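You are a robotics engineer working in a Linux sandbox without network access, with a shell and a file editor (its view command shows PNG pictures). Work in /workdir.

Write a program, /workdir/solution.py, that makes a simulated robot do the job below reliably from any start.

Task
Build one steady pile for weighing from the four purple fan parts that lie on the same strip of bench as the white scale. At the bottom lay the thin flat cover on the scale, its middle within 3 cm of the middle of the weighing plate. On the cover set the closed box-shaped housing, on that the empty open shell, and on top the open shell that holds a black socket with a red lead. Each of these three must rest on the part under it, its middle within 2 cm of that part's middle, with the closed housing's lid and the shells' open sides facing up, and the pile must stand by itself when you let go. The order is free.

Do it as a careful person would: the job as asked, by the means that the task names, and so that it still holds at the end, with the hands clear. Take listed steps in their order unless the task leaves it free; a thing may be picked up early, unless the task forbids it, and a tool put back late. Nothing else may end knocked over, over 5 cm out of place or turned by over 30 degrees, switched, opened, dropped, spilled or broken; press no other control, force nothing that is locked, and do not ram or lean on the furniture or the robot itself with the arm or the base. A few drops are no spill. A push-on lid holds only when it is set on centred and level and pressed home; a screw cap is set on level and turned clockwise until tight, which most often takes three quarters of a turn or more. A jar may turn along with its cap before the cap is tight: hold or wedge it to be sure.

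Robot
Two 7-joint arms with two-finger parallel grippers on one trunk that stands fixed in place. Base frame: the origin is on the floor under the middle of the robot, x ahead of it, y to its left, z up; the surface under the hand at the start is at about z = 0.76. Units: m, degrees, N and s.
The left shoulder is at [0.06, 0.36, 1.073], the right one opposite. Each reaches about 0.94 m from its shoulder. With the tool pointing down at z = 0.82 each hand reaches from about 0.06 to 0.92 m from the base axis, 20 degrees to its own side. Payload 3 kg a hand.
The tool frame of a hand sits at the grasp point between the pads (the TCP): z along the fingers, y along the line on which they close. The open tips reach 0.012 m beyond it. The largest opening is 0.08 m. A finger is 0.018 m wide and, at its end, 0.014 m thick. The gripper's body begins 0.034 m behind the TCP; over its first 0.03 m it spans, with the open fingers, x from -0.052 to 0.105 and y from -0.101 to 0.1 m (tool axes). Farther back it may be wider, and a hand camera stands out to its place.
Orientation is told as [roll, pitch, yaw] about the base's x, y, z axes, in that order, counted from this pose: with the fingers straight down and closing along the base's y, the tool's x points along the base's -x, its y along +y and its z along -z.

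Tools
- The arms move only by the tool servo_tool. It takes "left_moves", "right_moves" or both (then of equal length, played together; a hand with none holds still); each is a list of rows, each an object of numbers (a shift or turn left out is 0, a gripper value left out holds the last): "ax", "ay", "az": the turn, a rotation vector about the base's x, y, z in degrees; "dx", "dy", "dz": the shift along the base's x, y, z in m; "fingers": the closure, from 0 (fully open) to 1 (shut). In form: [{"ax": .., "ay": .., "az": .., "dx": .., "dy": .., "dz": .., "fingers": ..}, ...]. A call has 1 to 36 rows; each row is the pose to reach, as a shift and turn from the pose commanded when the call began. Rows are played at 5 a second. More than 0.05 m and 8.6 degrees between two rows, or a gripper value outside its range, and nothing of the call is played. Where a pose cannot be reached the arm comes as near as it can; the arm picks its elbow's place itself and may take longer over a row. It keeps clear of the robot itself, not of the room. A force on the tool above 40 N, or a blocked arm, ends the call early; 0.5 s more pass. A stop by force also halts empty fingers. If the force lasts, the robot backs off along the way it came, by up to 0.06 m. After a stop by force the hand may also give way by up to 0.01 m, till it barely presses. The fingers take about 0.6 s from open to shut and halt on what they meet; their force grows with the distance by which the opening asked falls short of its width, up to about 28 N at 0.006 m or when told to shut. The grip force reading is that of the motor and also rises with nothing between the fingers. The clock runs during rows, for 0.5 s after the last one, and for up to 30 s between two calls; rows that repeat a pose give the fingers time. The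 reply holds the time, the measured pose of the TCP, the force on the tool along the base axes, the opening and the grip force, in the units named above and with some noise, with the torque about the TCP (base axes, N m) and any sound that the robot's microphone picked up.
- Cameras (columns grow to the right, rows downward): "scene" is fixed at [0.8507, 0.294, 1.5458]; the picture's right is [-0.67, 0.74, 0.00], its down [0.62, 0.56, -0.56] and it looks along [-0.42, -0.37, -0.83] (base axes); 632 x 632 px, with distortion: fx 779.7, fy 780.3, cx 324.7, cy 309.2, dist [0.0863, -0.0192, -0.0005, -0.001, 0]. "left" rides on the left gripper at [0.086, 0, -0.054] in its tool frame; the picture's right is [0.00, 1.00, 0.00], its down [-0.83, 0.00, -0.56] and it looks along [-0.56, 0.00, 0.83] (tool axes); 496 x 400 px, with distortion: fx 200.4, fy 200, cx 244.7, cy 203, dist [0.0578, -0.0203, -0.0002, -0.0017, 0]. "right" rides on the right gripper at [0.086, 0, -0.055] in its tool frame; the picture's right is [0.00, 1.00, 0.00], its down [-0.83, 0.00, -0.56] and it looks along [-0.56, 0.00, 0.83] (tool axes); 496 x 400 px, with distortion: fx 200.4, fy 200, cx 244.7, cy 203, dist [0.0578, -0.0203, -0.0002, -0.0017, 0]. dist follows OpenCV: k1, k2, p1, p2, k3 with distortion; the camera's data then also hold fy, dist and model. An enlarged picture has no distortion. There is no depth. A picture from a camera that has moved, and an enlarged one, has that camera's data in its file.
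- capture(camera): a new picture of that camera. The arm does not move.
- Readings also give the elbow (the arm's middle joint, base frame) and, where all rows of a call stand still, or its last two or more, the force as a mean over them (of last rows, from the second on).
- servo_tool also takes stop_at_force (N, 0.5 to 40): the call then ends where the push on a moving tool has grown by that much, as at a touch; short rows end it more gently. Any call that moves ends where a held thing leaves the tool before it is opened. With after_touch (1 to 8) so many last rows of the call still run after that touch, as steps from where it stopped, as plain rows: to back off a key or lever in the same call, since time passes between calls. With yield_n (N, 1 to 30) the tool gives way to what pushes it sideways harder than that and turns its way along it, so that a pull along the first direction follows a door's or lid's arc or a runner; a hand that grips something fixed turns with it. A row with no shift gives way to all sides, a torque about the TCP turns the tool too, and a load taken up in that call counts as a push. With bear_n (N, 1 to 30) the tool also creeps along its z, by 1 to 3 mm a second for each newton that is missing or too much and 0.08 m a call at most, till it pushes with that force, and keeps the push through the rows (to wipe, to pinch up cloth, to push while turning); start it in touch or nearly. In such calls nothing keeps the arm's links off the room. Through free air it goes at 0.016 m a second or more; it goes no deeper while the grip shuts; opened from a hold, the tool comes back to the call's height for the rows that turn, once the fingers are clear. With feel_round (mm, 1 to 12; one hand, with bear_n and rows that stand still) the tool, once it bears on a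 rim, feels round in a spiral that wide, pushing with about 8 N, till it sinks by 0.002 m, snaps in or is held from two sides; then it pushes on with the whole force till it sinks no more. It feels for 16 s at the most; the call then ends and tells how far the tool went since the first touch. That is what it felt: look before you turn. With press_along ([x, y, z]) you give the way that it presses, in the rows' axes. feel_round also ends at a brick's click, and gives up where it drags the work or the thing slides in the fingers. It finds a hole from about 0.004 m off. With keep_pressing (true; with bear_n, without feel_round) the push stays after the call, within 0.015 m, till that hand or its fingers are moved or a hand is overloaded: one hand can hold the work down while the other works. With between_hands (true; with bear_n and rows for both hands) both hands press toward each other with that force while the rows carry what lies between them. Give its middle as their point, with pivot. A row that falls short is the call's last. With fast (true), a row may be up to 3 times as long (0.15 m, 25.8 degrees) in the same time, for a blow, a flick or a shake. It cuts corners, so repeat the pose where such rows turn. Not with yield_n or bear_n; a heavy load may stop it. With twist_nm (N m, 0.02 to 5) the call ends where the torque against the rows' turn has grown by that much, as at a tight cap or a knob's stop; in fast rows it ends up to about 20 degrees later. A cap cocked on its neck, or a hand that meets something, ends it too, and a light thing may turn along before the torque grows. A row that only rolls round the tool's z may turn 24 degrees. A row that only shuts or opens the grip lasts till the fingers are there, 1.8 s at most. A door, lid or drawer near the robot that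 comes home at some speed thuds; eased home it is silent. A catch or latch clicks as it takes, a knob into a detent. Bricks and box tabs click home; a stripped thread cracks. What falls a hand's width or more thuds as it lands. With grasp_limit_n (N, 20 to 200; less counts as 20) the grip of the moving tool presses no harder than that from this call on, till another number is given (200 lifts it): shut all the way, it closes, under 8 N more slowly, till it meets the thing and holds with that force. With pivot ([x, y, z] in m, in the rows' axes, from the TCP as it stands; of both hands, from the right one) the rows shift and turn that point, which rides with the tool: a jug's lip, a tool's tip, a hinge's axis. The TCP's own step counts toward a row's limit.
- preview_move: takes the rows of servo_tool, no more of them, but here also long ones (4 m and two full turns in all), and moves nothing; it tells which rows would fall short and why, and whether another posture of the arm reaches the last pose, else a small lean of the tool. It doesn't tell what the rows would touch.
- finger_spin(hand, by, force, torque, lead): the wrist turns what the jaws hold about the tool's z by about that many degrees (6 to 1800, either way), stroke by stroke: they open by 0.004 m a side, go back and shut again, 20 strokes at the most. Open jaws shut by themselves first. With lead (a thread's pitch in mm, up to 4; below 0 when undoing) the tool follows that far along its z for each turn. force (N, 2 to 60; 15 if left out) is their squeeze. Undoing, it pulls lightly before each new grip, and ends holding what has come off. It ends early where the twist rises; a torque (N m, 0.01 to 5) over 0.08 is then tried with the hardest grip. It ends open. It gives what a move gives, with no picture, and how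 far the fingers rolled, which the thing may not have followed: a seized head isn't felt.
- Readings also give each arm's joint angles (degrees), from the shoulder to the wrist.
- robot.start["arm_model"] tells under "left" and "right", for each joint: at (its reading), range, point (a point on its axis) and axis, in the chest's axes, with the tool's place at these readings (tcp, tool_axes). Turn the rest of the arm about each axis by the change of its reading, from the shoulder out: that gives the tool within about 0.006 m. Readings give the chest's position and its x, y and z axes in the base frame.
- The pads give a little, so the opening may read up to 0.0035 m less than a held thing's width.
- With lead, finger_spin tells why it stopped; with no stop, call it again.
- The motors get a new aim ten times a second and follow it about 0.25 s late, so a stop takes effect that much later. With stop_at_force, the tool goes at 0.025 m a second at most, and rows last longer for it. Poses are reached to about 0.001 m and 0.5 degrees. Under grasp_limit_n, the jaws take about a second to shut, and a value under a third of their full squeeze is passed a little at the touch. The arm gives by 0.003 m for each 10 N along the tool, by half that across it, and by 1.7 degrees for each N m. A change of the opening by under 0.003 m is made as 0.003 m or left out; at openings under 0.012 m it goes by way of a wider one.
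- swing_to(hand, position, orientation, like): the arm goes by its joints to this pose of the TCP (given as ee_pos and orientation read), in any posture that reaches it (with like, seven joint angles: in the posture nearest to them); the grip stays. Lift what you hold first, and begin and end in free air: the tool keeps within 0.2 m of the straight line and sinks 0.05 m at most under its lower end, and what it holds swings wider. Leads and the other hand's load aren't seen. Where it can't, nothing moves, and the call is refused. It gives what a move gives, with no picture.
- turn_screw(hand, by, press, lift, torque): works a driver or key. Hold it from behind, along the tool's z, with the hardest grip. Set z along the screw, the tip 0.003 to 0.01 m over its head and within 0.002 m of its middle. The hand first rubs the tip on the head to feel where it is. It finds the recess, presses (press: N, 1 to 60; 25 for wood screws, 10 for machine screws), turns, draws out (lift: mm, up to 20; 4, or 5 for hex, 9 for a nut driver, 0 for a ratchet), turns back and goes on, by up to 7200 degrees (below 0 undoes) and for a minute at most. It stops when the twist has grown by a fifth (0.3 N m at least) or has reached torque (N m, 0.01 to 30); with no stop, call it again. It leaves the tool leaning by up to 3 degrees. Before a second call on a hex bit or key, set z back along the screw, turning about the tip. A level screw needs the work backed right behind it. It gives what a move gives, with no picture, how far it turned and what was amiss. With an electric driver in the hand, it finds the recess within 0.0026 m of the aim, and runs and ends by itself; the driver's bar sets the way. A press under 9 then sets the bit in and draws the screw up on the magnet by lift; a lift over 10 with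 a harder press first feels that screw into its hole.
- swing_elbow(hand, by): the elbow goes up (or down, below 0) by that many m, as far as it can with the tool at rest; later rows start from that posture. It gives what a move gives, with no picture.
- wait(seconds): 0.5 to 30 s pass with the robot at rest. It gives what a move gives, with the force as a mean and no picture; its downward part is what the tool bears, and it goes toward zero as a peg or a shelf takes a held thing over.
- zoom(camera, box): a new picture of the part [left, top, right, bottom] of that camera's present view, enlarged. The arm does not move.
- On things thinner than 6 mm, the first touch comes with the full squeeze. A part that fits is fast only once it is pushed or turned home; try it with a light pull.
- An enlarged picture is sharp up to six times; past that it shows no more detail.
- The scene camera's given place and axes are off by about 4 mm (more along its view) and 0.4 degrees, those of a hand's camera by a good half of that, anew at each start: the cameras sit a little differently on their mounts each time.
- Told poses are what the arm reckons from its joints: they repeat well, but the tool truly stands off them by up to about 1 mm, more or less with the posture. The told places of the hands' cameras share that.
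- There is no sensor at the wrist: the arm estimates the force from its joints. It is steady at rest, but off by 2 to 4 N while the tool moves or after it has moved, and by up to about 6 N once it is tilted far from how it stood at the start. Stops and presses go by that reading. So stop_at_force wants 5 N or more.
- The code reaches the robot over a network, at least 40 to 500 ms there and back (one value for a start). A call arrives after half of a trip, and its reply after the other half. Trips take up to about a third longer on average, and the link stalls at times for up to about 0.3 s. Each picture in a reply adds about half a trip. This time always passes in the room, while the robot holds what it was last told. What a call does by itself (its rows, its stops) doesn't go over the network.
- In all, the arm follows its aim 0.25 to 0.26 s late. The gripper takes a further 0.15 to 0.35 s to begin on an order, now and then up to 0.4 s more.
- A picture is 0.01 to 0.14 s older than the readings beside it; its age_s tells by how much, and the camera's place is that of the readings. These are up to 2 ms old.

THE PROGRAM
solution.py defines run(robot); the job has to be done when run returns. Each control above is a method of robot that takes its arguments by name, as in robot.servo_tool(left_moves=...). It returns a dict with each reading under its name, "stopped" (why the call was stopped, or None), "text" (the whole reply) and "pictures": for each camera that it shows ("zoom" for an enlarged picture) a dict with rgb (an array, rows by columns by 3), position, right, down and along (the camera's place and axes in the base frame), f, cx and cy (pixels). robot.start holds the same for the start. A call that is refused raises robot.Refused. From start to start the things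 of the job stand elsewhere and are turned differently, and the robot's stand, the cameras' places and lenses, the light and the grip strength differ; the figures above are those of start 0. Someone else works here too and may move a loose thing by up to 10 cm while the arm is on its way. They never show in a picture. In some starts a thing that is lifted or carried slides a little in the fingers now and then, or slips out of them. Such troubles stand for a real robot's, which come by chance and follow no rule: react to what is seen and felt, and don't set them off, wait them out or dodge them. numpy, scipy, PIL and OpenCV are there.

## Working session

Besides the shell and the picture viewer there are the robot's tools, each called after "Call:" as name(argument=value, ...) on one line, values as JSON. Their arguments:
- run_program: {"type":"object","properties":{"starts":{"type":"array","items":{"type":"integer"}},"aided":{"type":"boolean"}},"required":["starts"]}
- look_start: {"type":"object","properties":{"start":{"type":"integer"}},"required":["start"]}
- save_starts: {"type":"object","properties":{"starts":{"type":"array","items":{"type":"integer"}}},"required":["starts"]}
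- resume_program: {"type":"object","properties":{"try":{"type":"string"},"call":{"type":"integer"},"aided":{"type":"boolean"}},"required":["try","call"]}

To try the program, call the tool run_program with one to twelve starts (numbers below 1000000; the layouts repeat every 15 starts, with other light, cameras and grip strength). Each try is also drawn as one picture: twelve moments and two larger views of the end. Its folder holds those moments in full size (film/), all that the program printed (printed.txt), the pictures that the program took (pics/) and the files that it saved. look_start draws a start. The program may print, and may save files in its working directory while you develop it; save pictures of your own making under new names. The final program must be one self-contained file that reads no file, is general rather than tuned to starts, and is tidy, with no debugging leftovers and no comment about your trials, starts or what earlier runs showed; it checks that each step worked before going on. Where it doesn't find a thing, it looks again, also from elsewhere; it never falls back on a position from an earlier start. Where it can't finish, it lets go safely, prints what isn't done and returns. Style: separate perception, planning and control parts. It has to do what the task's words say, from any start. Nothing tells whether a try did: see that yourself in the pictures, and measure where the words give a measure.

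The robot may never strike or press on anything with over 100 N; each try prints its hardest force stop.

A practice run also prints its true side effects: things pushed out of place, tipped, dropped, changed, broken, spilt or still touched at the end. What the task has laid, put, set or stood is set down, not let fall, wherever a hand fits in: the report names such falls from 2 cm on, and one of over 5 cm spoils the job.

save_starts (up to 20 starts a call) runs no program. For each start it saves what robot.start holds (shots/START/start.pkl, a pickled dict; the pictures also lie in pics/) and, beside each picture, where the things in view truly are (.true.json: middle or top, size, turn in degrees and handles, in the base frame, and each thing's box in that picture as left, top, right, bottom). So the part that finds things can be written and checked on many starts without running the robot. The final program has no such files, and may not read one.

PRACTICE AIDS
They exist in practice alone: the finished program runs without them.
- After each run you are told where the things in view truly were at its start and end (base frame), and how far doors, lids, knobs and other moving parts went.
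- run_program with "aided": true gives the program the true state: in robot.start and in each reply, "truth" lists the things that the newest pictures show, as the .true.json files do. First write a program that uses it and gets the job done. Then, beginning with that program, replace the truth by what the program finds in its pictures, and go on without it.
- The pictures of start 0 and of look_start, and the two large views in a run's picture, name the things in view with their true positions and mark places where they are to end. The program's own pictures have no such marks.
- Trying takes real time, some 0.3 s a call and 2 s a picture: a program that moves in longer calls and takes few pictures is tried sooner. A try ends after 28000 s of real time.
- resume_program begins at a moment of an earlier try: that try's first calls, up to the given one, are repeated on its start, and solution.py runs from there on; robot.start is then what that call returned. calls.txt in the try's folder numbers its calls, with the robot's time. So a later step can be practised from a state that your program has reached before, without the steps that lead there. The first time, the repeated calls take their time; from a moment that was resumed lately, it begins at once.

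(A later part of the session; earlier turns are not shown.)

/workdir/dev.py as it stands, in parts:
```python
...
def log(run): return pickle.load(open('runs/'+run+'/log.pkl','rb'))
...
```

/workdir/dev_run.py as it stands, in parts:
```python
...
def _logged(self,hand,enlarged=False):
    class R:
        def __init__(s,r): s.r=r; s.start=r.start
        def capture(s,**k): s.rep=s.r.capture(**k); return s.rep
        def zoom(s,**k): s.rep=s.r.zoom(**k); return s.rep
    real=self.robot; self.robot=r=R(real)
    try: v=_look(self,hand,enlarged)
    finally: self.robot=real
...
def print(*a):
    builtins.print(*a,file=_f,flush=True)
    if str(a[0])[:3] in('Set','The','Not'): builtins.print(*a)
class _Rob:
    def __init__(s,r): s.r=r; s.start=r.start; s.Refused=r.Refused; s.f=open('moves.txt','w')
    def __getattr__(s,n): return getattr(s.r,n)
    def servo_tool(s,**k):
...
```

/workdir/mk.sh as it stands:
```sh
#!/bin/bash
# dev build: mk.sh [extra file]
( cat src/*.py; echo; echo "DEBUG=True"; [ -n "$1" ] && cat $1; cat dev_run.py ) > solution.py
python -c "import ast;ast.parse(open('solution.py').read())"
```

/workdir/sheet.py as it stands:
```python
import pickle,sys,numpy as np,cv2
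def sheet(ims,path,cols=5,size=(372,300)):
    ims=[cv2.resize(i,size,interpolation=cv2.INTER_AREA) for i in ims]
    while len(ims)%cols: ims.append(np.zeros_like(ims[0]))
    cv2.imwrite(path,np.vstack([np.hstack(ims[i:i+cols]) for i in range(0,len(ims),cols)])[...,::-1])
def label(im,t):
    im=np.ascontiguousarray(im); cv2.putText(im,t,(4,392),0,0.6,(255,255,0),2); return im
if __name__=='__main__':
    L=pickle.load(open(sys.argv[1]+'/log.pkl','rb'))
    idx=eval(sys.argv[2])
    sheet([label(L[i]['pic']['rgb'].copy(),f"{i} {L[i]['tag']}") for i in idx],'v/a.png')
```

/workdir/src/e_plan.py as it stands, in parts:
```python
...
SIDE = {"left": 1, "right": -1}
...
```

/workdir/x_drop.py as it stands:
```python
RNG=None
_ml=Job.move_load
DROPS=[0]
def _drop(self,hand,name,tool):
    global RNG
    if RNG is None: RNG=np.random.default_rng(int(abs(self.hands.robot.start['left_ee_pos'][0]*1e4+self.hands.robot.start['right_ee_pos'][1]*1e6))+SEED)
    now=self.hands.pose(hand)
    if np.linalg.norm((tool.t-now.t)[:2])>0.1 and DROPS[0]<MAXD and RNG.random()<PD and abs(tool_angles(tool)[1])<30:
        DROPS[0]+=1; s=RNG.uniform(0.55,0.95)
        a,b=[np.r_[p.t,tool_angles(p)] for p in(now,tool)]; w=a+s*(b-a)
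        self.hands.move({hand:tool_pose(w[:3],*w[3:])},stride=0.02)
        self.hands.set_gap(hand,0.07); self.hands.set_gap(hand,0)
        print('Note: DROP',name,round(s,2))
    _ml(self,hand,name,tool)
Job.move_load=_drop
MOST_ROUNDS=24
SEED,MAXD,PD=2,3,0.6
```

Call:
run_program(starts=[107], aided=true)

```text
start 107: the program ran to its end; ended at 212 s after 103 calls; force stops 0; side effects: none; picture: runs/022_start107/film.png
truly, at the start (base frame, m): fan cover middle [0.562, 0.143, 0.763], turned 90.0 degrees; kitchen scale pan top [0.662, -0.05, 0.778], turned 90.0 degrees; closed fan shell middle [0.735, -0.22, 0.774], turned 90.0 degrees; fan shell middle [0.735, 0.12, 0.774], turned 90.0 degrees; fan cover middle [0.735, -0.221, 0.79], turned 90.0 degrees; wired fan shell middle [0.635, -0.31, 0.774], turned 90.0 degrees; belt speed dial middle [0.664, 0.415, 0.827], turned to 0.0 degrees (shut -60.0, open 60.0); socket lead middle [0.636, -0.312, 0.779], turned to -80.0 degrees (shut 0.0, open 105.0); belt direction switch middle [0.734, 0.412, 0.827], turned to 0.0 degrees (shut 0.0, open 60.0); charging socket middle [0.635, -0.286, 0.766], turned 90.0 degrees; small button middle [0.649, -0.29, 0.764], turned 90.0 degrees; kitchen scale tare button middle [0.766, 0.005, 0.779], slid to -0.0 (shut 0.0, open 0.002); kitchen scale middle [0.68, -0.05, 0.769], turned 90.0 degrees; belt mains switch middle [0.734, 0.478, 0.827], turned to 60.0 degrees (shut 0.0, open 60.0); marker pen middle [0.715, -0.47, 0.769], turned 90.0 degrees
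truly, at the end (base frame, m): fan cover middle [0.663, -0.048, 0.781], turned 0.0 degrees; kitchen scale pan top [0.662, -0.05, 0.778], turned 90.0 degrees; closed fan shell middle [0.663, -0.05, 0.798], turned -179.0 degrees; fan shell middle [0.663, -0.052, 0.831], turned -179.0 degrees; fan cover middle [0.664, -0.05, 0.814], turned -179.0 degrees; wired fan shell middle [0.662, -0.053, 0.858], turned 92.0 degrees; charging socket middle [0.662, -0.029, 0.85], turned 92.0 degrees; socket lead middle [0.663, -0.055, 0.863], turned to -80.1 degrees (shut 0.0, open 105.0); small button middle [0.675, -0.033, 0.848], turned 92.0 degrees; kitchen scale tare button middle [0.766, 0.005, 0.779], slid to -0.0 (shut 0.0, open 0.002); kitchen scale middle [0.68, -0.05, 0.769], turned 90.0 degrees; belt speed dial middle [0.664, 0.415, 0.827], turned to 0.0 degrees (shut -60.0, open 60.0); marker pen middle [0.715, -0.47, 0.769], turned 90.0 degrees; belt direction switch middle [0.734, 0.412, 0.827], turned to 0.0 degrees (shut 0.0, open 60.0); belt mains switch middle [0.734, 0.478, 0.827], turned to 60.0 degrees (shut 0.0, open 60.0)
truly, parts that move: belt speed dial turns from -60 (shut) to 60 (open) degrees: 0 at the start, 0 to 0 on the way, 0 at the end; socket lead turns from 0 (shut) to 105 (open) degrees: -80 at the start, -80.1 to -80 on the way, -80.1 at the end; belt direction switch turns from 0 (shut) to 60 (open) degrees: 0 at the start, 0 to 0 on the way, 0 at the end; kitchen scale tare button slides from 0 (shut) to 2 (open) mm: -0 at the start, -0 to -0 on the way, -0 at the end; belt mains switch turns from 0 (shut) to 60 (open) degrees: 60 at the start, 60 to 60 on the way, 60 at the end; belt stop button slides from 0 (shut) to 4 (open) mm: -0 at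 the start, -0 to -0 on the way, -0 at the end
The pile stands on the scale.
```

```bash
cd /workdir; grep -n " 13[0-9]\.[0-9] s" runs/021_start107/calls.txt; python - <<'E'
s=open('dev_run.py').read()
s=s.replace("""    def __init__(s,r): s.r=r; s.start=r.start; s.Refused=r.Refused; s.f=open('moves.txt','w')
""","""    def __init__(s,r):
        s.r=r; s.start=dict(r.start); s.Refused=r.Refused; s.f=open('moves.txt','w')
        if not all(h in s.start.get('pictures',{}) for h in SIDE):
            s.start['pictures']={h:r.capture(camera=h)['pictures'][h] for h in SIDE}
""")
open('dev_run.py','w').write(s)
E
./mk.sh
```

```text
44:44 130.8 s servo_tool
45:45 132.6 s servo_tool
46:46 134.7 s servo_tool
47:47 134.8 s capture
48:48 134.9 s capture
```

Call:
resume_program(try="021_start107", call=46, aided=true)

```text
start 107: the program ran to its end; ended at 420 s after 148 calls; force stops 0; side effects: none; picture: runs/023_start107/film.png
truly, at the start (base frame, m): fan cover middle [0.562, 0.143, 0.763], turned 90.0 degrees; kitchen scale pan top [0.662, -0.05, 0.778], turned 90.0 degrees; closed fan shell middle [0.735, -0.22, 0.774], turned 90.0 degrees; fan shell middle [0.735, 0.12, 0.774], turned 90.0 degrees; fan cover middle [0.735, -0.221, 0.79], turned 90.0 degrees; wired fan shell middle [0.635, -0.31, 0.774], turned 90.0 degrees; belt speed dial middle [0.664, 0.415, 0.827], turned to 0.0 degrees (shut -60.0, open 60.0); socket lead middle [0.636, -0.312, 0.779], turned to -80.0 degrees (shut 0.0, open 105.0); belt direction switch middle [0.734, 0.412, 0.827], turned to 0.0 degrees (shut 0.0, open 60.0); charging socket middle [0.635, -0.286, 0.766], turned 90.0 degrees; small button middle [0.649, -0.29, 0.764], turned 90.0 degrees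; kitchen scale tare button middle [0.766, 0.005, 0.779], slid to -0.0 (shut 0.0, open 0.002); kitchen scale middle [0.68, -0.05, 0.769], turned 90.0 degrees; belt mains switch middle [0.734, 0.478, 0.827], turned to 60.0 degrees (shut 0.0, open 60.0); marker pen middle [0.715, -0.47, 0.769], turned 90.0 degrees
truly, at the end (base frame, m): fan cover middle [0.669, -0.05, 0.781], turned 0.0 degrees; kitchen scale pan top [0.662, -0.05, 0.778], turned 90.0 degrees; closed fan shell middle [0.667, -0.052, 0.798], turned 180.0 degrees; fan shell middle [0.665, -0.052, 0.831], turned 180.0 degrees; fan cover middle [0.668, -0.052, 0.814], turned 180.0 degrees; wired fan shell middle [0.665, -0.053, 0.858], turned 91.0 degrees; charging socket middle [0.665, -0.029, 0.85], turned 91.0 degrees; socket lead middle [0.666, -0.055, 0.863], turned to -80.1 degrees (shut 0.0, open 105.0); small button middle [0.679, -0.033, 0.848], turned 91.0 degrees; kitchen scale tare button middle [0.766, 0.005, 0.779], slid to -0.0 (shut 0.0, open 0.002); kitchen scale middle [0.68, -0.05, 0.769], turned 90.0 degrees; belt speed dial middle [0.664, 0.415, 0.827], turned to 0.0 degrees (shut -60.0, open 60.0); marker pen middle [0.715, -0.47, 0.769], turned 90.0 degrees; belt direction switch middle [0.734, 0.412, 0.827], turned to 0.0 degrees (shut 0.0, open 60.0); belt mains switch middle [0.734, 0.478, 0.827], turned to 60.0 degrees (shut 0.0, open 60.0)
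truly, parts that move: belt speed dial turns from -60 (shut) to 60 (open) degrees: 0 at the start, 0 to 0 on the way, 0 at the end; socket lead turns from 0 (shut) to 105 (open) degrees: -80 at the start, -80.1 to -80 on the way, -80.1 at the end; belt direction switch turns from 0 (shut) to 60 (open) degrees: 0 at the start, 0 to 0 on the way, 0 at the end; kitchen scale tare button slides from 0 (shut) to 2 (open) mm: -0 at the start, -0 to -0 on the way, -0 at the end; belt mains switch turns from 0 (shut) to 60 (open) degrees: 60 at the start, 60 to 60 on the way, 60 at the end; belt stop button slides from 0 (shut) to 4 (open) mm: -0 at the start, -0 to -0 on the way, -0 at the end
Setback: the cover slipped out of the fingers
The pile stands on the scale.
```

```bash
cd /workdir; grep -v "confirm\|scale\|identify\|tipped" runs/023_start107/dbg.txt | cut -c1-170; python - <<'E'
import glob,re,numpy as np
C=[];T=[];Sc=[]
for f in glob.glob('/workdir/runs/02[01]_*/dbg.txt'):
    if '107' in f: continue
    for l in open(f):
        m=re.match(r'\s+confirm (.*) (\d\.\d\d) ',l)
        if m: C.append((float(m[2]),m[1],f[14:27]))
        m=re.match(r'\s+scale (\S+) \[(\S+), (\S+)\]',l)
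        if m: Sc.append((float(m[1]),max(float(m[2]),float(m[3])),min(float(m[2]),float(m[3])),f[14:27]))
print(len(C),sorted(C)[:25]); print(sorted(Sc)[:4],sorted(Sc,key=lambda s:s[1])[:4],sorted(Sc,key=lambda s:s[1]-s[2])[:3])
E
for s in 100 101 102 103 104 105 106; do grep identify runs/021_start$s/dbg.txt | python -c "
import sys
r=[]
for l in sys.stdin:
    o=eval(l.split('identify')[1]); b=o[0]
    alt=[x for x in o[1:] if x[0]!=b[0] or (abs(x[2]-b[2])>30 and b[0]!='cover')]
    r.append((b[0][:5],round(alt[0][1]/b[1],2) if alt else 0))
print(r)"; done
```

```text
   found housing [ 0.735 -0.22   0.777] [-1.334 -2.035  5.735]
   found wired shell [ 0.634 -0.31   0.773] [-1.334 -2.035  5.735]
   found empty shell [0.735 0.12  0.774] [-0.454  2.687  1.113]
   found cover [0.604 0.067 0.769] [-0.454  2.687  1.113]
216 Slide cover [0.604 0.067 0.769] 158 44 44.0 [0.604 0.068 0.784] 0.0 -> [0.   0.06 0.  ]
   found cover [0.601 0.113 0.763] [-0.454  2.687  1.113]
252 Carry cover [0.601 0.113 0.763] 0 36 36.0 [0.597 0.11  0.772] 0.064 -> [ 0.664 -0.05   0.781]
   grip at [0.597 0.111 0.773] [-5.391 -0.193 10.299]
Setback: the cover slipped out of the fingers
   found cover [0.601 0.113 0.763] [-0.454  2.687  1.113]
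291 Carry cover [0.601 0.113 0.763] 0 36 36.0 [0.597 0.11  0.772] 0.064 -> [ 0.664 -0.05   0.781]
   grip at [0.597 0.11  0.773] [-4.48   0.117 10.008]
   laid [ 0.297 -0.533  0.   ]
323 Carry housing [ 0.734 -0.221  0.777] 0 89 -91.0 [ 0.734 -0.226  0.775] 0.064 -> [ 0.665 -0.052  0.8  ]
   grip at [ 0.734 -0.225  0.775] [ 4.855  0.252 -1.908]
   laid [ 0.609  0.665 -0.092]
356 Carry empty shell [0.735 0.12  0.774] 0 89 -91.0 [0.735 0.115 0.775] 0.064 -> [ 0.664 -0.052  0.831]
   grip at [0.735 0.115 0.775] [ 4.804 -0.128  1.283]
   laid [ 0.165 -0.603  9.834]
387 Carry wired shell [ 0.636 -0.311  0.773] 0 90 90.0 [ 0.636 -0.316  0.775] 0.064 -> [ 0.664 -0.054  0.858]
   grip at [ 0.634 -0.316  0.775] [-5.14  -0.083  1.324]
   laid [1.317 0.001 0.094]
480 [(0.02, 'empty shell', '020_start24/d'), (0.75, 'housing', '020_start24/d'), (0.86, 'wired shell', '020_start19/d'), (0.88, 'empty shell', '021_start102/'), (0.89, 'wired shell', '021_start100/'), (0.89, 'wired shell', '021_start103/'), (0.9, 'empty shell', '020_start17/d'), (0.9, 'wired shell', '020_start15/d'), (0.9, 'wired shell', '020_start17/d'), (0.9, 'wired shell', '020_start18/d'), (0.9, 'wired shell', '020_start19/d'), (0.9, 'wired shell', '020_start23/d'), (0.9, 'wired shell', '020_start24/d'), (0.9, 'wired shell', '021_start101/'), (0.9, 'wired shell', '021_start102/'), (0.9, 'wired shell', '021_start104/'), (0.9, 'wired shell', '021_start105/'), (0.9, 'wired shell', '021_start106/'), (0.91, 'wired shell', '020_start15/d'), (0.92, 'empty shell', '021_start102/'), (0.92, 'wired shell', '021_start101/'), (0.94, 'housing', '020_start24/d'), (0.94, 'housing', '020_start24/d'), (0.94, 'housing', '021_start101/'), (0.94, 'housing', '021_start101/')]
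[(0.46, 0.34, 0.0, '020_start24/d'), (0.46, 0.5, 0.0, '020_start17/d'), (0.51, 0.51, 0.01, '020_start19/d'), (0.52, 0.4, 0.0, '020_start24/d')] [(0.46, 0.34, 0.0, '020_start24/d'), (0.54, 0.39, 0.01, '020_start24/d'), (0.69, 0.39, 0.01, '021_start106/'), (0.52, 0.4, 0.0, '020_start24/d')] [(0.46, 0.34, 0.0, '020_start24/d'), (0.54, 0.39, 0.01, '020_start24/d'), (0.69, 0.39, 0.01, '021_start106/')]
[('housi', 0.87), ('housi', 0.86), ('housi', 0.86), ('wired', 0.88), ('empty', 0.85), ('empty', 0.83), ('empty', 0.83), ('cover', 0)]
[('wired', 0.88), ('wired', 0.88), ('wired', 0.88), ('cover', -0.08), ('cover', 0), ('cover', 0), ('housi', 0.86), ('empty', 0.84)]
[('housi', 0.86), ('housi', 0.87), ('housi', 0.87), ('empty', 0.88), ('empty', 0.88), ('empty', 0.88), ('wired', 0.84), ('cover', 0)]
[('housi', 0.88), ('housi', 0.87), ('housi', 0.87), ('wired', 0.88), ('empty', 0.86), ('empty', 0.83), ('empty', 0.83), ('cover', 0), ('cover', 0), ('cover', 0)]
[('wired', 0.88), ('wired', 0.88), ('wired', 0.88), ('housi', 0.86), ('cover', 0), ('cover', 0), ('cover', 0), ('empty', 0.84)]
[('wired', 0.88), ('wired', 0.88), ('wired', 0.88), ('cover', 0.57), ('cover', 0), ('cover', 0), ('housi', 0.86), ('empty', 0.83)]
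[('housi', 0.9), ('housi', 0.87), ('housi', 0.87), ('wired', 0.88), ('empty', 0.87), ('empty', 0.82), ('empty', 0.82), ('cover', 0)]
```

```bash
cd /workdir; mkdir -p bak/src4; cp src/* bak/src4/; sed -i 's/SEED,MAXD,PD=.*/SEED,MAXD,PD=3,4,0.7/; s/RNG.uniform(0.55,0.95)/RNG.uniform(0.3,0.65)/; s/MOST_ROUNDS=24/MOST_ROUNDS=30/' x_drop.py; ./mk.sh x_drop.py
```

```text
(no output)
```

Call:
run_program(starts=[16,20,22,25,27,28], aided=true)

```text
start 16: the program ran to its end; ended at 1173 s after 612 calls; force stops 0; side effects: none; picture: runs/024_start16/film.png
truly, at the start (base frame, m): fan cover middle [0.513, 0.145, 0.763], turned 90.0 degrees; kitchen scale pan top [0.612, -0.05, 0.778], turned 90.0 degrees; closed fan shell middle [0.685, -0.22, 0.774], turned 90.0 degrees; fan shell middle [0.685, 0.12, 0.774], turned 90.0 degrees; fan cover middle [0.685, -0.221, 0.79], turned 90.0 degrees; wired fan shell middle [0.585, -0.31, 0.774], turned 90.0 degrees; belt speed dial middle [0.614, 0.415, 0.827], turned to 0.0 degrees (shut -60.0, open 60.0); belt direction switch middle [0.684, 0.412, 0.827], turned to 0.0 degrees (shut 0.0, open 60.0); socket lead middle [0.586, -0.312, 0.779], turned to -80.0 degrees (shut 0.0, open 105.0); charging socket middle [0.585, -0.286, 0.766], turned 90.0 degrees; belt mains switch middle [0.684, 0.478, 0.827], turned to 60.0 degrees (shut 0.0, open 60.0); belt stop button middle [0.618, 0.525, 0.825], slid to -0.0 (shut 0.0, open 0.004); kitchen scale middle [0.63, -0.05, 0.769], turned 90.0 degrees; kitchen scale tare button middle [0.716, 0.005, 0.779], slid to -0.0 (shut 0.0, open 0.002); belt start button middle [0.618, 0.575, 0.825], slid to -0.0 (shut 0.0, open 0.004); marker pen middle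 [0.665, -0.47, 0.769], turned 90.0 degrees
truly, at the end (base frame, m): fan cover middle [0.56, 0.054, 0.772], turned 21.0 degrees; kitchen scale pan top [0.612, -0.05, 0.778], turned 90.0 degrees; closed fan shell middle [0.685, -0.22, 0.774], turned 90.0 degrees; fan shell middle [0.684, 0.116, 0.774], turned 91.0 degrees; fan cover middle [0.685, -0.221, 0.79], turned 90.0 degrees; wired fan shell middle [0.585, -0.31, 0.774], turned 90.0 degrees; kitchen scale tare button middle [0.716, 0.005, 0.779], slid to -0.0 (shut 0.0, open 0.002); kitchen scale middle [0.63, -0.05, 0.769], turned 90.0 degrees; socket lead middle [0.586, -0.312, 0.779], turned to -80.0 degrees (shut 0.0, open 105.0); charging socket middle [0.585, -0.286, 0.766], turned 90.0 degrees; small button middle [0.599, -0.29, 0.764], turned 90.0 degrees; marker pen middle [0.665, -0.47, 0.769], turned 90.0 degrees; belt direction switch middle [0.684, 0.412, 0.827], turned to 0.0 degrees (shut 0.0, open 60.0); belt speed dial middle [0.614, 0.415, 0.827], turned to 0.0 degrees (shut -60.0, open 60.0); belt mains switch middle [0.684, 0.478, 0.827], turned to 60.0 degrees (shut 0.0, open 60.0)
truly, parts that move: belt speed dial turns from -60 (shut) to 60 (open) degrees: 0 at the start, 0 to 0 on the way, 0 at the end; belt direction switch turns from 0 (shut) to 60 (open) degrees: 0 at the start, 0 to 0 on the way, 0 at the end; socket lead turns from 0 (shut) to 105 (open) degrees: -80 at the start, -80 to -80 on the way, -80 at the end; belt mains switch turns from 0 (shut) to 60 (open) degrees: 60 at the start, 60 to 60 on the way, 60 at the end; belt stop button slides from 0 (shut) to 4 (open) mm: -0 at the start, -0 to -0 on the way, -0 at the end; kitchen scale tare button slides from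 0 (shut) to 2 (open) mm: -0 at the start, -0 to -0 on the way, -0 at the end; belt start button slides from 0 (shut) to 4 (open) mm: -0 at the start, -0 to -0 on the way, -0 at the end
Note: DROP cover 0.52
Setback: the cover slipped out of the fingers
Setback: the empty shell slipped out of the fingers
Setback: a move was stopped: stopped in row 5 (left hand): the held thing left the tool; the commanded pose is now the measured one
Not done: laying the cover, laying the housing, laying the empty shell, laying the wired shell

start 20: the program ran to its end; ended at 315 s after 157 calls; force stops 0; side effects: none; picture: runs/024_start20/film.png
truly, at the start (base frame, m): fan cover middle [0.527, 0.248, 0.763], turned 90.0 degrees; kitchen scale pan top [0.612, -0.05, 0.778], turned 90.0 degrees; closed fan shell middle [0.685, -0.22, 0.774], turned 90.0 degrees; fan shell middle [0.685, 0.12, 0.774], turned 90.0 degrees; fan cover middle [0.685, -0.221, 0.79], turned 90.0 degrees; wired fan shell middle [0.585, -0.31, 0.774], turned 90.0 degrees; charging socket middle [0.585, -0.286, 0.766], turned 90.0 degrees; socket lead middle [0.586, -0.312, 0.779], turned to -80.0 degrees (shut 0.0, open 105.0); small button middle [0.599, -0.29, 0.764], turned 90.0 degrees; kitchen scale middle [0.63, -0.05, 0.769], turned 90.0 degrees; belt speed dial middle [0.614, 0.415, 0.827], turned to 0.0 degrees (shut -60.0, open 60.0); belt direction switch middle [0.684, 0.412, 0.827], turned to 0.0 degrees (shut 0.0, open 60.0); kitchen scale tare button middle [0.716, 0.005, 0.779], slid to -0.0 (shut 0.0, open 0.002); belt mains switch middle [0.684, 0.478, 0.827], turned to 60.0 degrees (shut 0.0, open 60.0); belt stop button middle [0.618, 0.525, 0.825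], slid to -0.0 (shut 0.0, open 0.004); marker pen middle [0.665, -0.47, 0.769], turned 90.0 degrees
truly, at the end (base frame, m): fan cover middle [0.615, -0.047, 0.781], turned 0.0 degrees; kitchen scale pan top [0.612, -0.05, 0.778], turned 90.0 degrees; closed fan shell middle [0.614, -0.048, 0.798], turned 180.0 degrees; fan shell middle [0.613, -0.047, 0.831], turned -180.0 degrees; fan cover middle [0.615, -0.048, 0.814], turned 180.0 degrees; wired fan shell middle [0.613, -0.049, 0.858], turned 90.0 degrees; charging socket middle [0.613, -0.026, 0.85], turned 90.0 degrees; small button middle [0.627, -0.03, 0.848], turned 90.0 degrees; socket lead middle [0.614, -0.052, 0.858], turned to -90.6 degrees (shut 0.0, open 105.0); kitchen scale tare button middle [0.716, 0.005, 0.779], slid to -0.0 (shut 0.0, open 0.002); kitchen scale middle [0.63, -0.05, 0.769], turned 90.0 degrees; belt speed dial middle [0.614, 0.415, 0.827], turned to 0.0 degrees (shut -60.0, open 60.0); marker pen middle [0.665, -0.47, 0.769], turned 90.0 degrees; belt direction switch middle [0.684, 0.412, 0.827], turned to 0.0 degrees (shut 0.0, open 60.0); belt mains switch middle [0.684, 0.478, 0.827], turned to 60.0 degrees (shut 0.0, open 60.0)
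truly, parts that move: socket lead turns from 0 (shut) to 105 (open) degrees: -80 at the start, -90.6 to -80 on the way, -90.6 at the end; belt speed dial turns from -60 (shut) to 60 (open) degrees: 0 at the start, 0 to 0 on the way, 0 at the end; belt direction switch turns from 0 (shut) to 60 (open) degrees: 0 at the start, 0 to 0 on the way, 0 at the end; kitchen scale tare button slides from 0 (shut) to 2 (open) mm: -0 at the start, -0 to -0 on the way, -0 at the end; belt mains switch turns from 0 (shut) to 60 (open) degrees: 60 at the start, 60 to 60 on the way, 60 at the end; belt stop button slides from 0 (shut) to 4 (open) mm: -0 at the start, -0 to -0 on the way, -0 at the end
Note: DROP housing 0.5
Setback: the housing slipped out of the fingers
Note: DROP wired shell 0.38
Setback: the wired shell slipped out of the fingers
The pile stands on the scale.

start 22: the program ran to its end; ended at 905 s after 385 calls; force stops 0; side effects: paired shell tipped; picture: runs/024_start22/film.png
truly, at the start (base frame, m): fan cover middle [0.528, 0.287, 0.763], turned 90.0 degrees; kitchen scale pan top [0.612, 0.0, 0.778], turned 90.0 degrees; closed fan shell middle [0.685, -0.17, 0.774], turned 90.0 degrees; fan shell middle [0.685, 0.17, 0.774], turned 90.0 degrees; fan cover middle [0.685, -0.171, 0.79], turned 90.0 degrees; wired fan shell middle [0.585, -0.26, 0.774], turned 90.0 degrees; belt speed dial middle [0.614, 0.465, 0.827], turned to 0.0 degrees (shut -60.0, open 60.0); belt direction switch middle [0.684, 0.462, 0.827], turned to 0.0 degrees (shut 0.0, open 60.0); belt mains switch middle [0.684, 0.528, 0.827], turned to 60.0 degrees (shut 0.0, open 60.0); belt stop button middle [0.618, 0.575, 0.825], slid to -0.0 (shut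 0.0, open 0.004); socket lead middle [0.586, -0.262, 0.779], turned to -80.0 degrees (shut 0.0, open 105.0); charging socket middle [0.585, -0.236, 0.766], turned 90.0 degrees; small button middle [0.599, -0.24, 0.764], turned 90.0 degrees; belt start button middle [0.618, 0.625, 0.825], slid to -0.0 (shut 0.0, open 0.004); marker pen middle [0.665, -0.42, 0.769], turned 90.0 degrees; kitchen scale tare button middle [0.716, 0.055, 0.779], slid to -0.0 (shut 0.0, open 0.002)
truly, at the end (base frame, m): fan cover middle [0.616, 0.065, 0.781], turned -44.0 degrees; kitchen scale pan top [0.612, 0.0, 0.778], turned 90.0 degrees; closed fan shell middle [0.621, 0.002, 0.8], turned 173.0 degrees; fan shell middle [0.685, 0.17, 0.774], turned 90.0 degrees; fan cover middle [0.621, -0.015, 0.8], turned 173.0 degrees; wired fan shell middle [0.585, -0.26, 0.774], turned 90.0 degrees; kitchen scale middle [0.63, 0.0, 0.769], turned 90.0 degrees; kitchen scale tare button middle [0.716, 0.055, 0.779], slid to -0.0 (shut 0.0, open 0.002); socket lead middle [0.586, -0.262, 0.779], turned to -80.0 degrees (shut 0.0, open 105.0); charging socket middle [0.585, -0.236, 0.766], turned 90.0 degrees; small button middle [0.599, -0.24, 0.764], turned 90.0 degrees; marker pen middle [0.665, -0.42, 0.769], turned 90.0 degrees; belt speed dial middle [0.614, 0.465, 0.827], turned to 0.0 degrees (shut -60.0, open 60.0)
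truly, parts that move: belt speed dial turns from -60 (shut) to 60 (open) degrees: 0 at the start, 0 to 0 on the way, 0 at the end; belt direction switch turns from 0 (shut) to 60 (open) degrees: 0 at the start, 0 to 0 on the way, 0 at the end; belt mains switch turns from 0 (shut) to 60 (open) degrees: 60 at the start, 60 to 60 on the way, 60 at the end; belt stop button slides from 0 (shut) to 4 (open) mm: -0 at the start, -0 to -0 on the way, -0 at the end; socket lead turns from 0 (shut) to 105 (open) degrees: -80 at the start, -80 to -80 on the way, -80 at the end; belt start button slides from 0 (shut) to 4 (open) mm: -0 at the start, -0 to -0 on the way, -0 at the end; kitchen scale tare button slides from 0 (shut) to 2 (open) mm: -0 at the start, -0 to -0 on the way, -0 at the end
Note: DROP housing 0.37
Setback: the housing slipped out of the fingers
Note: DROP housing 0.59
Setback: the housing slipped out of the fingers
Setback: the housing is not where it was
Setback: the housing is not where it was
Setback: could not find the housing
Setback: could not find the housing
Setback: the fingers missed the housing
Setback: the fingers missed the housing
Not done: laying the housing, laying the empty shell, laying the wired shell

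start 25: the program ran to its end; ended at 447 s after 210 calls; force stops 0; side effects: none; picture: runs/024_start25/film.png
truly, at the start (base frame, m): fan cover middle [0.52, 0.121, 0.763], turned 90.0 degrees; kitchen scale pan top [0.612, -0.05, 0.778], turned 90.0 degrees; closed fan shell middle [0.685, -0.22, 0.774], turned 90.0 degrees; fan shell middle [0.685, 0.12, 0.774], turned 90.0 degrees; fan cover middle [0.685, -0.222, 0.79], turned 90.0 degrees; wired fan shell middle [0.585, -0.31, 0.774], turned 90.0 degrees; belt speed dial middle [0.614, 0.415, 0.827], turned to 0.0 degrees (shut -60.0, open 60.0); socket lead middle [0.586, -0.312, 0.779], turned to -80.0 degrees (shut 0.0, open 105.0); belt direction switch middle [0.684, 0.412, 0.827], turned to 0.0 degrees (shut 0.0, open 60.0); charging socket middle [0.585, -0.287, 0.766], turned 90.0 degrees; small button middle [0.599, -0.291, 0.764], turned 90.0 degrees; belt mains switch middle [0.684, 0.478, 0.827], turned to 60.0 degrees (shut 0.0, open 60.0); marker pen middle [0.665, -0.47, 0.769], turned 90.0 degrees; kitchen scale tare button middle [0.716, 0.005, 0.779], slid to -0.0 (shut 0.0, open 0.002); belt stop button middle [0.618, 0.525, 0.825], slid to -0.0 (shut 0.0, open 0.004); kitchen scale middle [0.63, -0.05, 0.769], turned 90.0 degrees
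truly, at the end (base frame, m): fan cover middle [0.615, -0.048, 0.781], turned -180.0 degrees; kitchen scale pan top [0.612, -0.05, 0.778], turned 90.0 degrees; closed fan shell middle [0.614, -0.05, 0.798], turned 180.0 degrees; fan shell middle [0.612, -0.052, 0.831], turned -180.0 degrees; fan cover middle [0.615, -0.05, 0.814], turned 180.0 degrees; wired fan shell middle [0.612, -0.053, 0.858], turned 90.0 degrees; charging socket middle [0.611, -0.029, 0.85], turned 90.0 degrees; socket lead middle [0.612, -0.056, 0.859], turned to -88.7 degrees (shut 0.0, open 105.0); small button middle [0.625, -0.033, 0.848], turned 90.0 degrees; kitchen scale tare button middle [0.716, 0.005, 0.779], slid to -0.0 (shut 0.0, open 0.002); kitchen scale middle [0.63, -0.05, 0.769], turned 90.0 degrees; belt speed dial middle [0.614, 0.415, 0.827], turned to 0.0 degrees (shut -60.0, open 60.0); marker pen middle [0.665, -0.47, 0.769], turned 90.0 degrees; belt direction switch middle [0.684, 0.412, 0.827], turned to 0.0 degrees (shut 0.0, open 60.0); belt mains switch middle [0.684, 0.478, 0.827], turned to 60.0 degrees (shut 0.0, open 60.0); belt stop button middle [0.618, 0.525, 0.825], slid to -0.0 (shut 0.0, open 0.004)
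truly, parts that move: belt speed dial turns from -60 (shut) to 60 (open) degrees: 0 at the start, 0 to 0 on the way, 0 at the end; socket lead turns from 0 (shut) to 105 (open) degrees: -80 at the start, -88.7 to -80 on the way, -88.7 at the end; belt direction switch turns from 0 (shut) to 60 (open) degrees: 0 at the start, 0 to 0 on the way, 0 at the end; belt mains switch turns from 0 (shut) to 60 (open) degrees: 60 at the start, 60 to 60 on the way, 60 at the end; kitchen scale tare button slides from 0 (shut) to 2 (open) mm: -0 at the start, -0 to -0 on the way, -0 at the end; belt stop button slides from 0 (shut) to 4 (open) mm: -0 at the start, -0 to -0 on the way, -0 at the end; belt start button slides from 0 (shut) to 4 (open) mm: -0 at the start, -0 to -0 on the way, -0 at the end
Note: DROP cover 0.61
Setback: the cover slipped out of the fingers
Note: DROP empty shell 0.52
Setback: the empty shell slipped out of the fingers
Note: DROP wired shell 0.62
Setback: the wired shell slipped out of the fingers
Note: DROP wired shell 0.45
Setback: the wired shell slipped out of the fingers
The pile stands on the scale.

start 27: the program ran to its end; ended at 475 s after 239 calls; force stops 0; side effects: none; picture: runs/024_start27/film.png
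truly, at the start (base frame, m): fan cover middle [0.653, 0.283, 0.763], turned 90.0 degrees; kitchen scale pan top [0.662, 0.0, 0.778], turned 90.0 degrees; closed fan shell middle [0.735, -0.17, 0.774], turned 90.0 degrees; fan shell middle [0.735, 0.17, 0.774], turned 90.0 degrees; fan cover middle [0.735, -0.172, 0.79], turned 90.0 degrees; wired fan shell middle [0.635, -0.26, 0.774], turned 90.0 degrees; socket lead middle [0.636, -0.262, 0.779], turned to -80.0 degrees (shut 0.0, open 105.0); charging socket middle [0.635, -0.237, 0.766], turned 90.0 degrees; small button middle [0.649, -0.241, 0.764], turned 90.0 degrees; belt speed dial middle [0.664, 0.465, 0.827], turned to 0.0 degrees (shut -60.0, open 60.0); marker pen middle [0.715, -0.42, 0.769], turned 90.0 degrees; kitchen scale middle [0.68, 0.0, 0.769], turned 90.0 degrees; belt direction switch middle [0.734, 0.462, 0.827], turned to 0.0 degrees (shut 0.0, open 60.0); belt mains switch middle [0.734, 0.528, 0.827], turned to 60.0 degrees (shut 0.0, open 60.0); kitchen scale tare button middle [0.766, 0.055, 0.779], slid to -0.0 (shut 0.0, open 0.002); belt stop button middle [0.668, 0.575, 0.825], slid to -0.0 (shut 0.0, open 0.004)
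truly, at the end (base frame, m): fan cover middle [0.665, -0.002, 0.781], turned 1.0 degrees; kitchen scale pan top [0.662, 0.0, 0.778], turned 90.0 degrees; closed fan shell middle [0.662, -0.005, 0.798], turned -179.0 degrees; fan shell middle [0.66, -0.007, 0.831], turned -178.0 degrees; fan cover middle [0.663, -0.005, 0.814], turned -179.0 degrees; wired fan shell middle [0.658, -0.008, 0.858], turned 92.0 degrees; socket lead middle [0.659, -0.01, 0.863], turned to -80.1 degrees (shut 0.0, open 105.0); charging socket middle [0.658, 0.016, 0.85], turned 92.0 degrees; small button middle [0.671, 0.013, 0.848], turned 92.0 degrees; kitchen scale tare button middle [0.766, 0.055, 0.779], slid to -0.0 (shut 0.0, open 0.002); kitchen scale middle [0.68, 0.0, 0.769], turned 90.0 degrees; belt speed dial middle [0.664, 0.465, 0.827], turned to 0.0 degrees (shut -60.0, open 60.0); marker pen middle [0.715, -0.42, 0.769], turned 90.0 degrees; belt direction switch middle [0.734, 0.462, 0.827], turned to 0.0 degrees (shut 0.0, open 60.0); belt mains switch middle [0.734, 0.528, 0.827], turned to 60.0 degrees (shut 0.0, open 60.0)
truly, parts that move: socket lead turns from 0 (shut) to 105 (open) degrees: -80 at the start, -80.1 to -80 on the way, -80.1 at the end; belt speed dial turns from -60 (shut) to 60 (open) degrees: 0 at the start, 0 to 0 on the way, 0 at the end; belt direction switch turns from 0 (shut) to 60 (open) degrees: 0 at the start, 0 to 0 on the way, 0 at the end; belt mains switch turns from 0 (shut) to 60 (open) degrees: 60 at the start, 60 to 60 on the way, 60 at the end; kitchen scale tare button slides from 0 (shut) to 2 (open) mm: -0 at the start, -0 to -0 on the way, -0 at the end; belt stop button slides from 0 (shut) to 4 (open) mm: -0 at the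 start, -0 to -0 on the way, -0 at the end; pliers handle turns from 0 (shut) to 30 (open) degrees: 30 at the start, 30 to 30 on the way, 30 at the end
Note: DROP cover 0.48
Setback: the cover slipped out of the fingers
Note: DROP cover 0.62
Setback: the cover slipped out of the fingers
Note: DROP housing 0.33
Setback: the housing slipped out of the fingers
Note: DROP housing 0.35
Setback: the housing slipped out of the fingers
Setback: the empty shell is not where it was
The pile stands on the scale.

start 28: the program ran to its end; ended at 528 s after 221 calls; force stops 0; side effects: none; picture: runs/024_start28/film.png
truly, at the start (base frame, m): fan cover middle [0.523, 0.113, 0.763], turned 90.0 degrees; kitchen scale pan top [0.612, -0.05, 0.778], turned 90.0 degrees; closed fan shell middle [0.685, -0.22, 0.774], turned 90.0 degrees; fan shell middle [0.685, 0.12, 0.774], turned 90.0 degrees; fan cover middle [0.685, -0.221, 0.79], turned 90.0 degrees; wired fan shell middle [0.585, -0.31, 0.774], turned 90.0 degrees; socket lead middle [0.586, -0.312, 0.779], turned to -80.0 degrees (shut 0.0, open 105.0); charging socket middle [0.585, -0.286, 0.766], turned 90.0 degrees; small button middle [0.599, -0.29, 0.764], turned 90.0 degrees; belt speed dial middle [0.614, 0.415, 0.827], turned to 0.0 degrees (shut -60.0, open 60.0); marker pen middle [0.665, -0.47, 0.769], turned 90.0 degrees; kitchen scale middle [0.63, -0.05, 0.769], turned 90.0 degrees; belt direction switch middle [0.684, 0.412, 0.827], turned to 0.0 degrees (shut 0.0, open 60.0); kitchen scale tare button middle [0.716, 0.005, 0.779], slid to -0.0 (shut 0.0, open 0.002); belt mains switch middle [0.684, 0.478, 0.827], turned to 60.0 degrees (shut 0.0, open 60.0); belt stop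 button middle [0.618, 0.525, 0.825], slid to -0.0 (shut 0.0, open 0.004)
truly, at the end (base frame, m): fan cover middle [0.614, -0.048, 0.781], turned 179.0 degrees; kitchen scale pan top [0.612, -0.05, 0.778], turned 90.0 degrees; closed fan shell middle [0.614, -0.049, 0.798], turned 179.0 degrees; fan shell middle [0.614, -0.048, 0.831], turned 179.0 degrees; fan cover middle [0.616, -0.049, 0.814], turned 179.0 degrees; wired fan shell middle [0.614, -0.049, 0.858], turned 89.0 degrees; charging socket middle [0.615, -0.025, 0.85], turned 89.0 degrees; small button middle [0.628, -0.029, 0.848], turned 89.0 degrees; socket lead middle [0.615, -0.051, 0.863], turned to -80.1 degrees (shut 0.0, open 105.0); kitchen scale tare button middle [0.716, 0.005, 0.779], slid to -0.0 (shut 0.0, open 0.002); kitchen scale middle [0.63, -0.05, 0.769], turned 90.0 degrees; belt speed dial middle [0.614, 0.415, 0.827], turned to 0.0 degrees (shut -60.0, open 60.0); marker pen middle [0.665, -0.47, 0.769], turned 90.0 degrees; belt direction switch middle [0.684, 0.412, 0.827], turned to 0.0 degrees (shut 0.0, open 60.0); belt mains switch middle [0.684, 0.478, 0.827], turned to 60.0 degrees (shut 0.0, open 60.0)
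truly, parts that move: socket lead turns from 0 (shut) to 105 (open) degrees: -80 at the start, -80.1 to -80 on the way, -80.1 at the end; belt speed dial turns from -60 (shut) to 60 (open) degrees: 0 at the start, 0 to 0 on the way, 0 at the end; belt direction switch turns from 0 (shut) to 60 (open) degrees: 0 at the start, 0 to 0 on the way, 0 at the end; kitchen scale tare button slides from 0 (shut) to 2 (open) mm: -0 at the start, -0 to -0 on the way, -0 at the end; belt mains switch turns from 0 (shut) to 60 (open) degrees: 60 at the start, 60 to 60 on the way, 60 at the end; belt stop button slides from 0 (shut) to 4 (open) mm: -0 at the start, -0 to -0 on the way, -0 at the end
Note: DROP cover 0.35
Setback: the cover slipped out of the fingers
Note: DROP housing 0.36
Setback: the housing slipped out of the fingers
Note: DROP housing 0.3
Setback: the housing slipped out of the fingers
Note: DROP housing 0.46
Setback: the housing slipped out of the fingers
The pile stands on the scale.
```

```bash
cd /workdir; grep -v "confirm\|scale\|identify\|tipped\|grip at" runs/024_start16/dbg.txt | sed -n '5,22p' | cut -c1-150; echo; grep -v "confirm\|scale\|identify\|tipped\|grip at" runs/024_start22/dbg.txt | sed -n '7,48p' | cut -c1-150
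```

```text
89 Carry cover [0.513 0.145 0.763] 0 90 90.0 [0.513 0.14  0.772] 0.064 -> [ 0.612 -0.05   0.781]
Note: DROP cover 0.52
Setback: the cover slipped out of the fingers
   found cover [0.558 0.055 0.772] [-1.052  3.2    3.169]
136 Slide cover [0.558 0.055 0.772] 24 22 22.0 [0.558 0.056 0.787] 0.0 -> [0.   0.05 0.  ]
   found cover [0.56  0.053 0.77 ] [-1.052  3.2    3.169]
174 Carry empty shell [0.687 0.119 0.774] 0 90 90.0 [0.687 0.114 0.775] 0.064 -> [0.685 0.12  0.773]
   laid [ 0.007 -0.657  9.526]
208 Carry empty shell [0.686 0.118 0.773] 0 90 90.0 [0.686 0.113 0.775] 0.064 -> [0.685 0.12  0.773]
   laid [ 1.082 -0.16   0.197]
243 Carry empty shell [0.687 0.119 0.773] 0 90 90.0 [0.687 0.114 0.775] 0.064 -> [0.685 0.12  0.773]
   laid [-0.516 -0.347  4.724]
279 Carry empty shell [0.686 0.118 0.773] 0 91 91.0 [0.686 0.113 0.775] 0.064 -> [0.685 0.12  0.773]
   laid [ 0.769  0.215 14.713]
314 Carry empty shell [0.687 0.119 0.773] 0 90 90.0 [0.687 0.114 0.775] 0.064 -> [0.685 0.12  0.773]
   laid [-0.811 -0.796 -0.746]
349 Carry empty shell [0.685 0.117 0.773] 0 91 91.0 [0.685 0.112 0.775] 0.064 -> [0.685 0.12  0.773]
   laid [ 0.504 -0.397 -0.302]

119 Carry housing [ 0.685 -0.17   0.777] 0 91 -89.0 [ 0.685 -0.175  0.775] 0.064 -> [ 0.615 -0.002  0.8  ]
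Note: DROP housing 0.37
Setback: the housing slipped out of the fingers
   found housing [ 0.656 -0.12   0.784] [0.941 0.006 3.582]
166 Carry housing [ 0.656 -0.12   0.784] 33 134 -46.0 [ 0.673 -0.138  0.775] 0.075 -> [ 0.615 -0.002  0.8  ]
Note: DROP housing 0.59
Setback: the housing slipped out of the fingers
   found housing None [ 2.174  0.712 -4.67 ]
   found housing None [0.941 0.006 3.582]
   found housing None [ 2.174  0.712 -4.67 ]
   found housing None [0.941 0.006 3.582]
   found housing [0.62  0.061 0.777] [ 2.174  0.712 -4.67 ]
286 Carry housing [0.62  0.061 0.777] 91 -46 -46.0 [0.616 0.065 0.797] 0.053 -> [ 0.686 -0.17   0.776]
Setback: the housing is not where it was
   found housing None [ 2.174  0.712 -4.67 ]
   found housing None [0.941 0.006 3.582]
   found housing None [ 2.174  0.712 -4.67 ]
   found housing None [0.941 0.006 3.582]
   found housing [0.62  0.06  0.778] [ 2.174  0.712 -4.67 ]
385 Carry housing [0.62  0.06  0.778] 91 -46 -46.0 [0.616 0.065 0.798] 0.053 -> [ 0.686 -0.17   0.776]
Setback: the housing is not where it was
   found housing None [ 2.174  0.712 -4.67 ]
   found housing None [0.941 0.006 3.582]
   found housing None [ 2.174  0.712 -4.67 ]
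   found housing None [0.941 0.006 3.582]
   found housing None [ 2.174  0.712 -4.67 ]
   posture right 127.7 [0.279, -0.5081, 1.265] [-36.9, 22.9, 57.3, 111.4, -23.1, 57.9, -39.1]
   found housing None [ 2.174  0.712 -4.67 ]
   found housing None [0.941 0.006 3.582]
   found housing None [ 2.174  0.712 -4.67 ]
Setback: could not find the housing
   found housing None [ 2.174  0.712 -4.67 ]
   found housing None [0.941 0.006 3.582]
   found housing None [ 2.174  0.712 -4.67 ]
   found housing None [0.941 0.006 3.582]
   found housing None [ 2.174  0.712 -4.67 ]
   found housing None [ 2.174  0.712 -4.67 ]
   found housing None [0.941 0.006 3.582]
   posture left 120.1 [0.033, 0.164, 1.333] [-13.2, -16.1, 30.0, 126.5, 8.8, 67.6, 42.2]
   found housing None [ 2.174  0.712 -4.67 ]
Setback: could not find the housing
   found housing None [ 2.174  0.712 -4.67 ]
```

```bash
cd /workdir; sed -n '/DROP housing 0.59/,+22p' runs/024_start22/dbg.txt | cut -c1-150; awk '$1>136 && $1<158 && $2=="l"' runs/024_start16/moves.txt | cut -c1-160;  python - <<'E'
from dev import *
L=log('024_start22')
idx=[i for i,e in enumerate(L) if 185<e['read']['time']<225]
print([(i,L[i]['tag'][:8],L[i]['hand'],L[i]['read']['time']) for i in idx])
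ims=[L[i]['pic']['rgb'] for i in idx[:6]]
L=log('024_start16')
idx=[i for i,e in enumerate(L) if 136<e['read']['time']<175 and e['hand']=='left']
ims+=[L[i]['pic']['rgb'] for i in (idx[0],idx[2],idx[3])]
sheet(ims,'v/a.png',3,(440,355))
E
```

```text
Note: DROP housing 0.59
Setback: the housing slipped out of the fingers
   scale 0.57 [0.48, 0.0]
   confirm cover 0.83 [ 3. -0. 11.]
   confirm empty shell 0.98 [-0.  0. -1.]
   confirm wired shell 1.00 [ 0. -0. -2.]
   identify [('housing', 21.1, 106, -46), ('housing', 15.4, 33, 135), ('housing', 12.1, 174, -45), ('housing', 8.5, 123, 125)]
   confirm housing 0.60 [  6.   2. -10.]
   found housing None [ 2.174  0.712 -4.67 ]
   identify [('housing', 14.9, 174, -46), ('housing', 13.0, 161, 136), ('housing', 10.7, 56, 124), ('housing', -0.8, 90, 79)]
   confirm housing 0.37 [ 0. -0. -0.]
   found housing None [0.941 0.006 3.582]
   scale 0.6 [0.59, 0.0]
   confirm cover 0.95 [ 1. -1.  8.]
   confirm empty shell 1.00 [-0. -1. -1.]
   confirm wired shell 1.00 [-2. -1.  0.]
   identify [('housing', 21.2, 107, -46), ('housing', 15.5, 33, 135), ('housing', 12.1, 173, -45), ('housing', 8.5, 176, 135)]
   confirm housing 0.61 [  6.   2. -10.]
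   found housing None [ 2.174  0.712 -4.67 ]
   identify [('housing', 16.4, 94, -40), ('housing', 16.4, 86, -39), ('housing', 16.0, 95, 144), ('housing', 15.7, 81, 144)]
   confirm housing 0.55 [ 0. -0.  0.]
   found housing None [0.941 0.006 3.582]
   identify [('housing', 23.0, 91, -46), ('housing', 21.5, 163, -44), ('housing', 14.9, 13, 135), ('housing', 14.8, 158, 135)]
139.5 l 2 [0.5435, -0.0058, 0.9226] [-0.9, 1.0, 2.6] 0.0 31.8 [ 38  20  -1 114   0  45 114] 
141.9 l 9 [0.5578, 0.0563, 0.9206] [1.5, -0.1, 1.8] 0.0 32.2 [ 26  17   5 120  -2  43  55] 
144.2 l 4 [0.5578, 0.0556, 0.8465] [0.6, 0.7, 2.4] 0.0 32.1 [ 27  26   5 120  -4  35  56] 
148.6 l 15 [0.5586, 0.0562, 0.8063] [-0.1, -1.1, 2.7] 0.0 32.1 [ 27  31   4 119  -4  30  56] 
149.9 l 2 [0.5585, 0.0561, 0.8062] [-0.2, -1.1, 2.6] 0.0 31.7 [ 27  31   4 119  -4  31  56] 
151.9 l 11 [0.558, 0.0556, 0.7933] [0.2, 0.5, 3.2] 0.0 31.4 [ 27  32   4 119  -4  29  56] stopped in row 7 (left hand): the force on the tool changed by as much
153.2 l 6 [0.5589, 0.0556, 0.7931] [-1.7, 0.8, 5.9] 0.0 31.5 [ 27  32   4 119  -4  29  55] stopped in row 3 (left hand): the force on the tool changed by as muc
157.5 l 18 [0.5578, 0.106, 0.7792] [0.8, -2.0, 2.6] 0.0 32.3 [ 23  31   3 124  -4  25  52] 
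[(27, 'overview', 'left', 205.5), (28, 'overview', 'right', 205.5), (29, 'inspect/', 'left', 210.9), (30, 'inspect/', 'left', 214.6), (31, 'inspect/', 'left', 217.9)]
```

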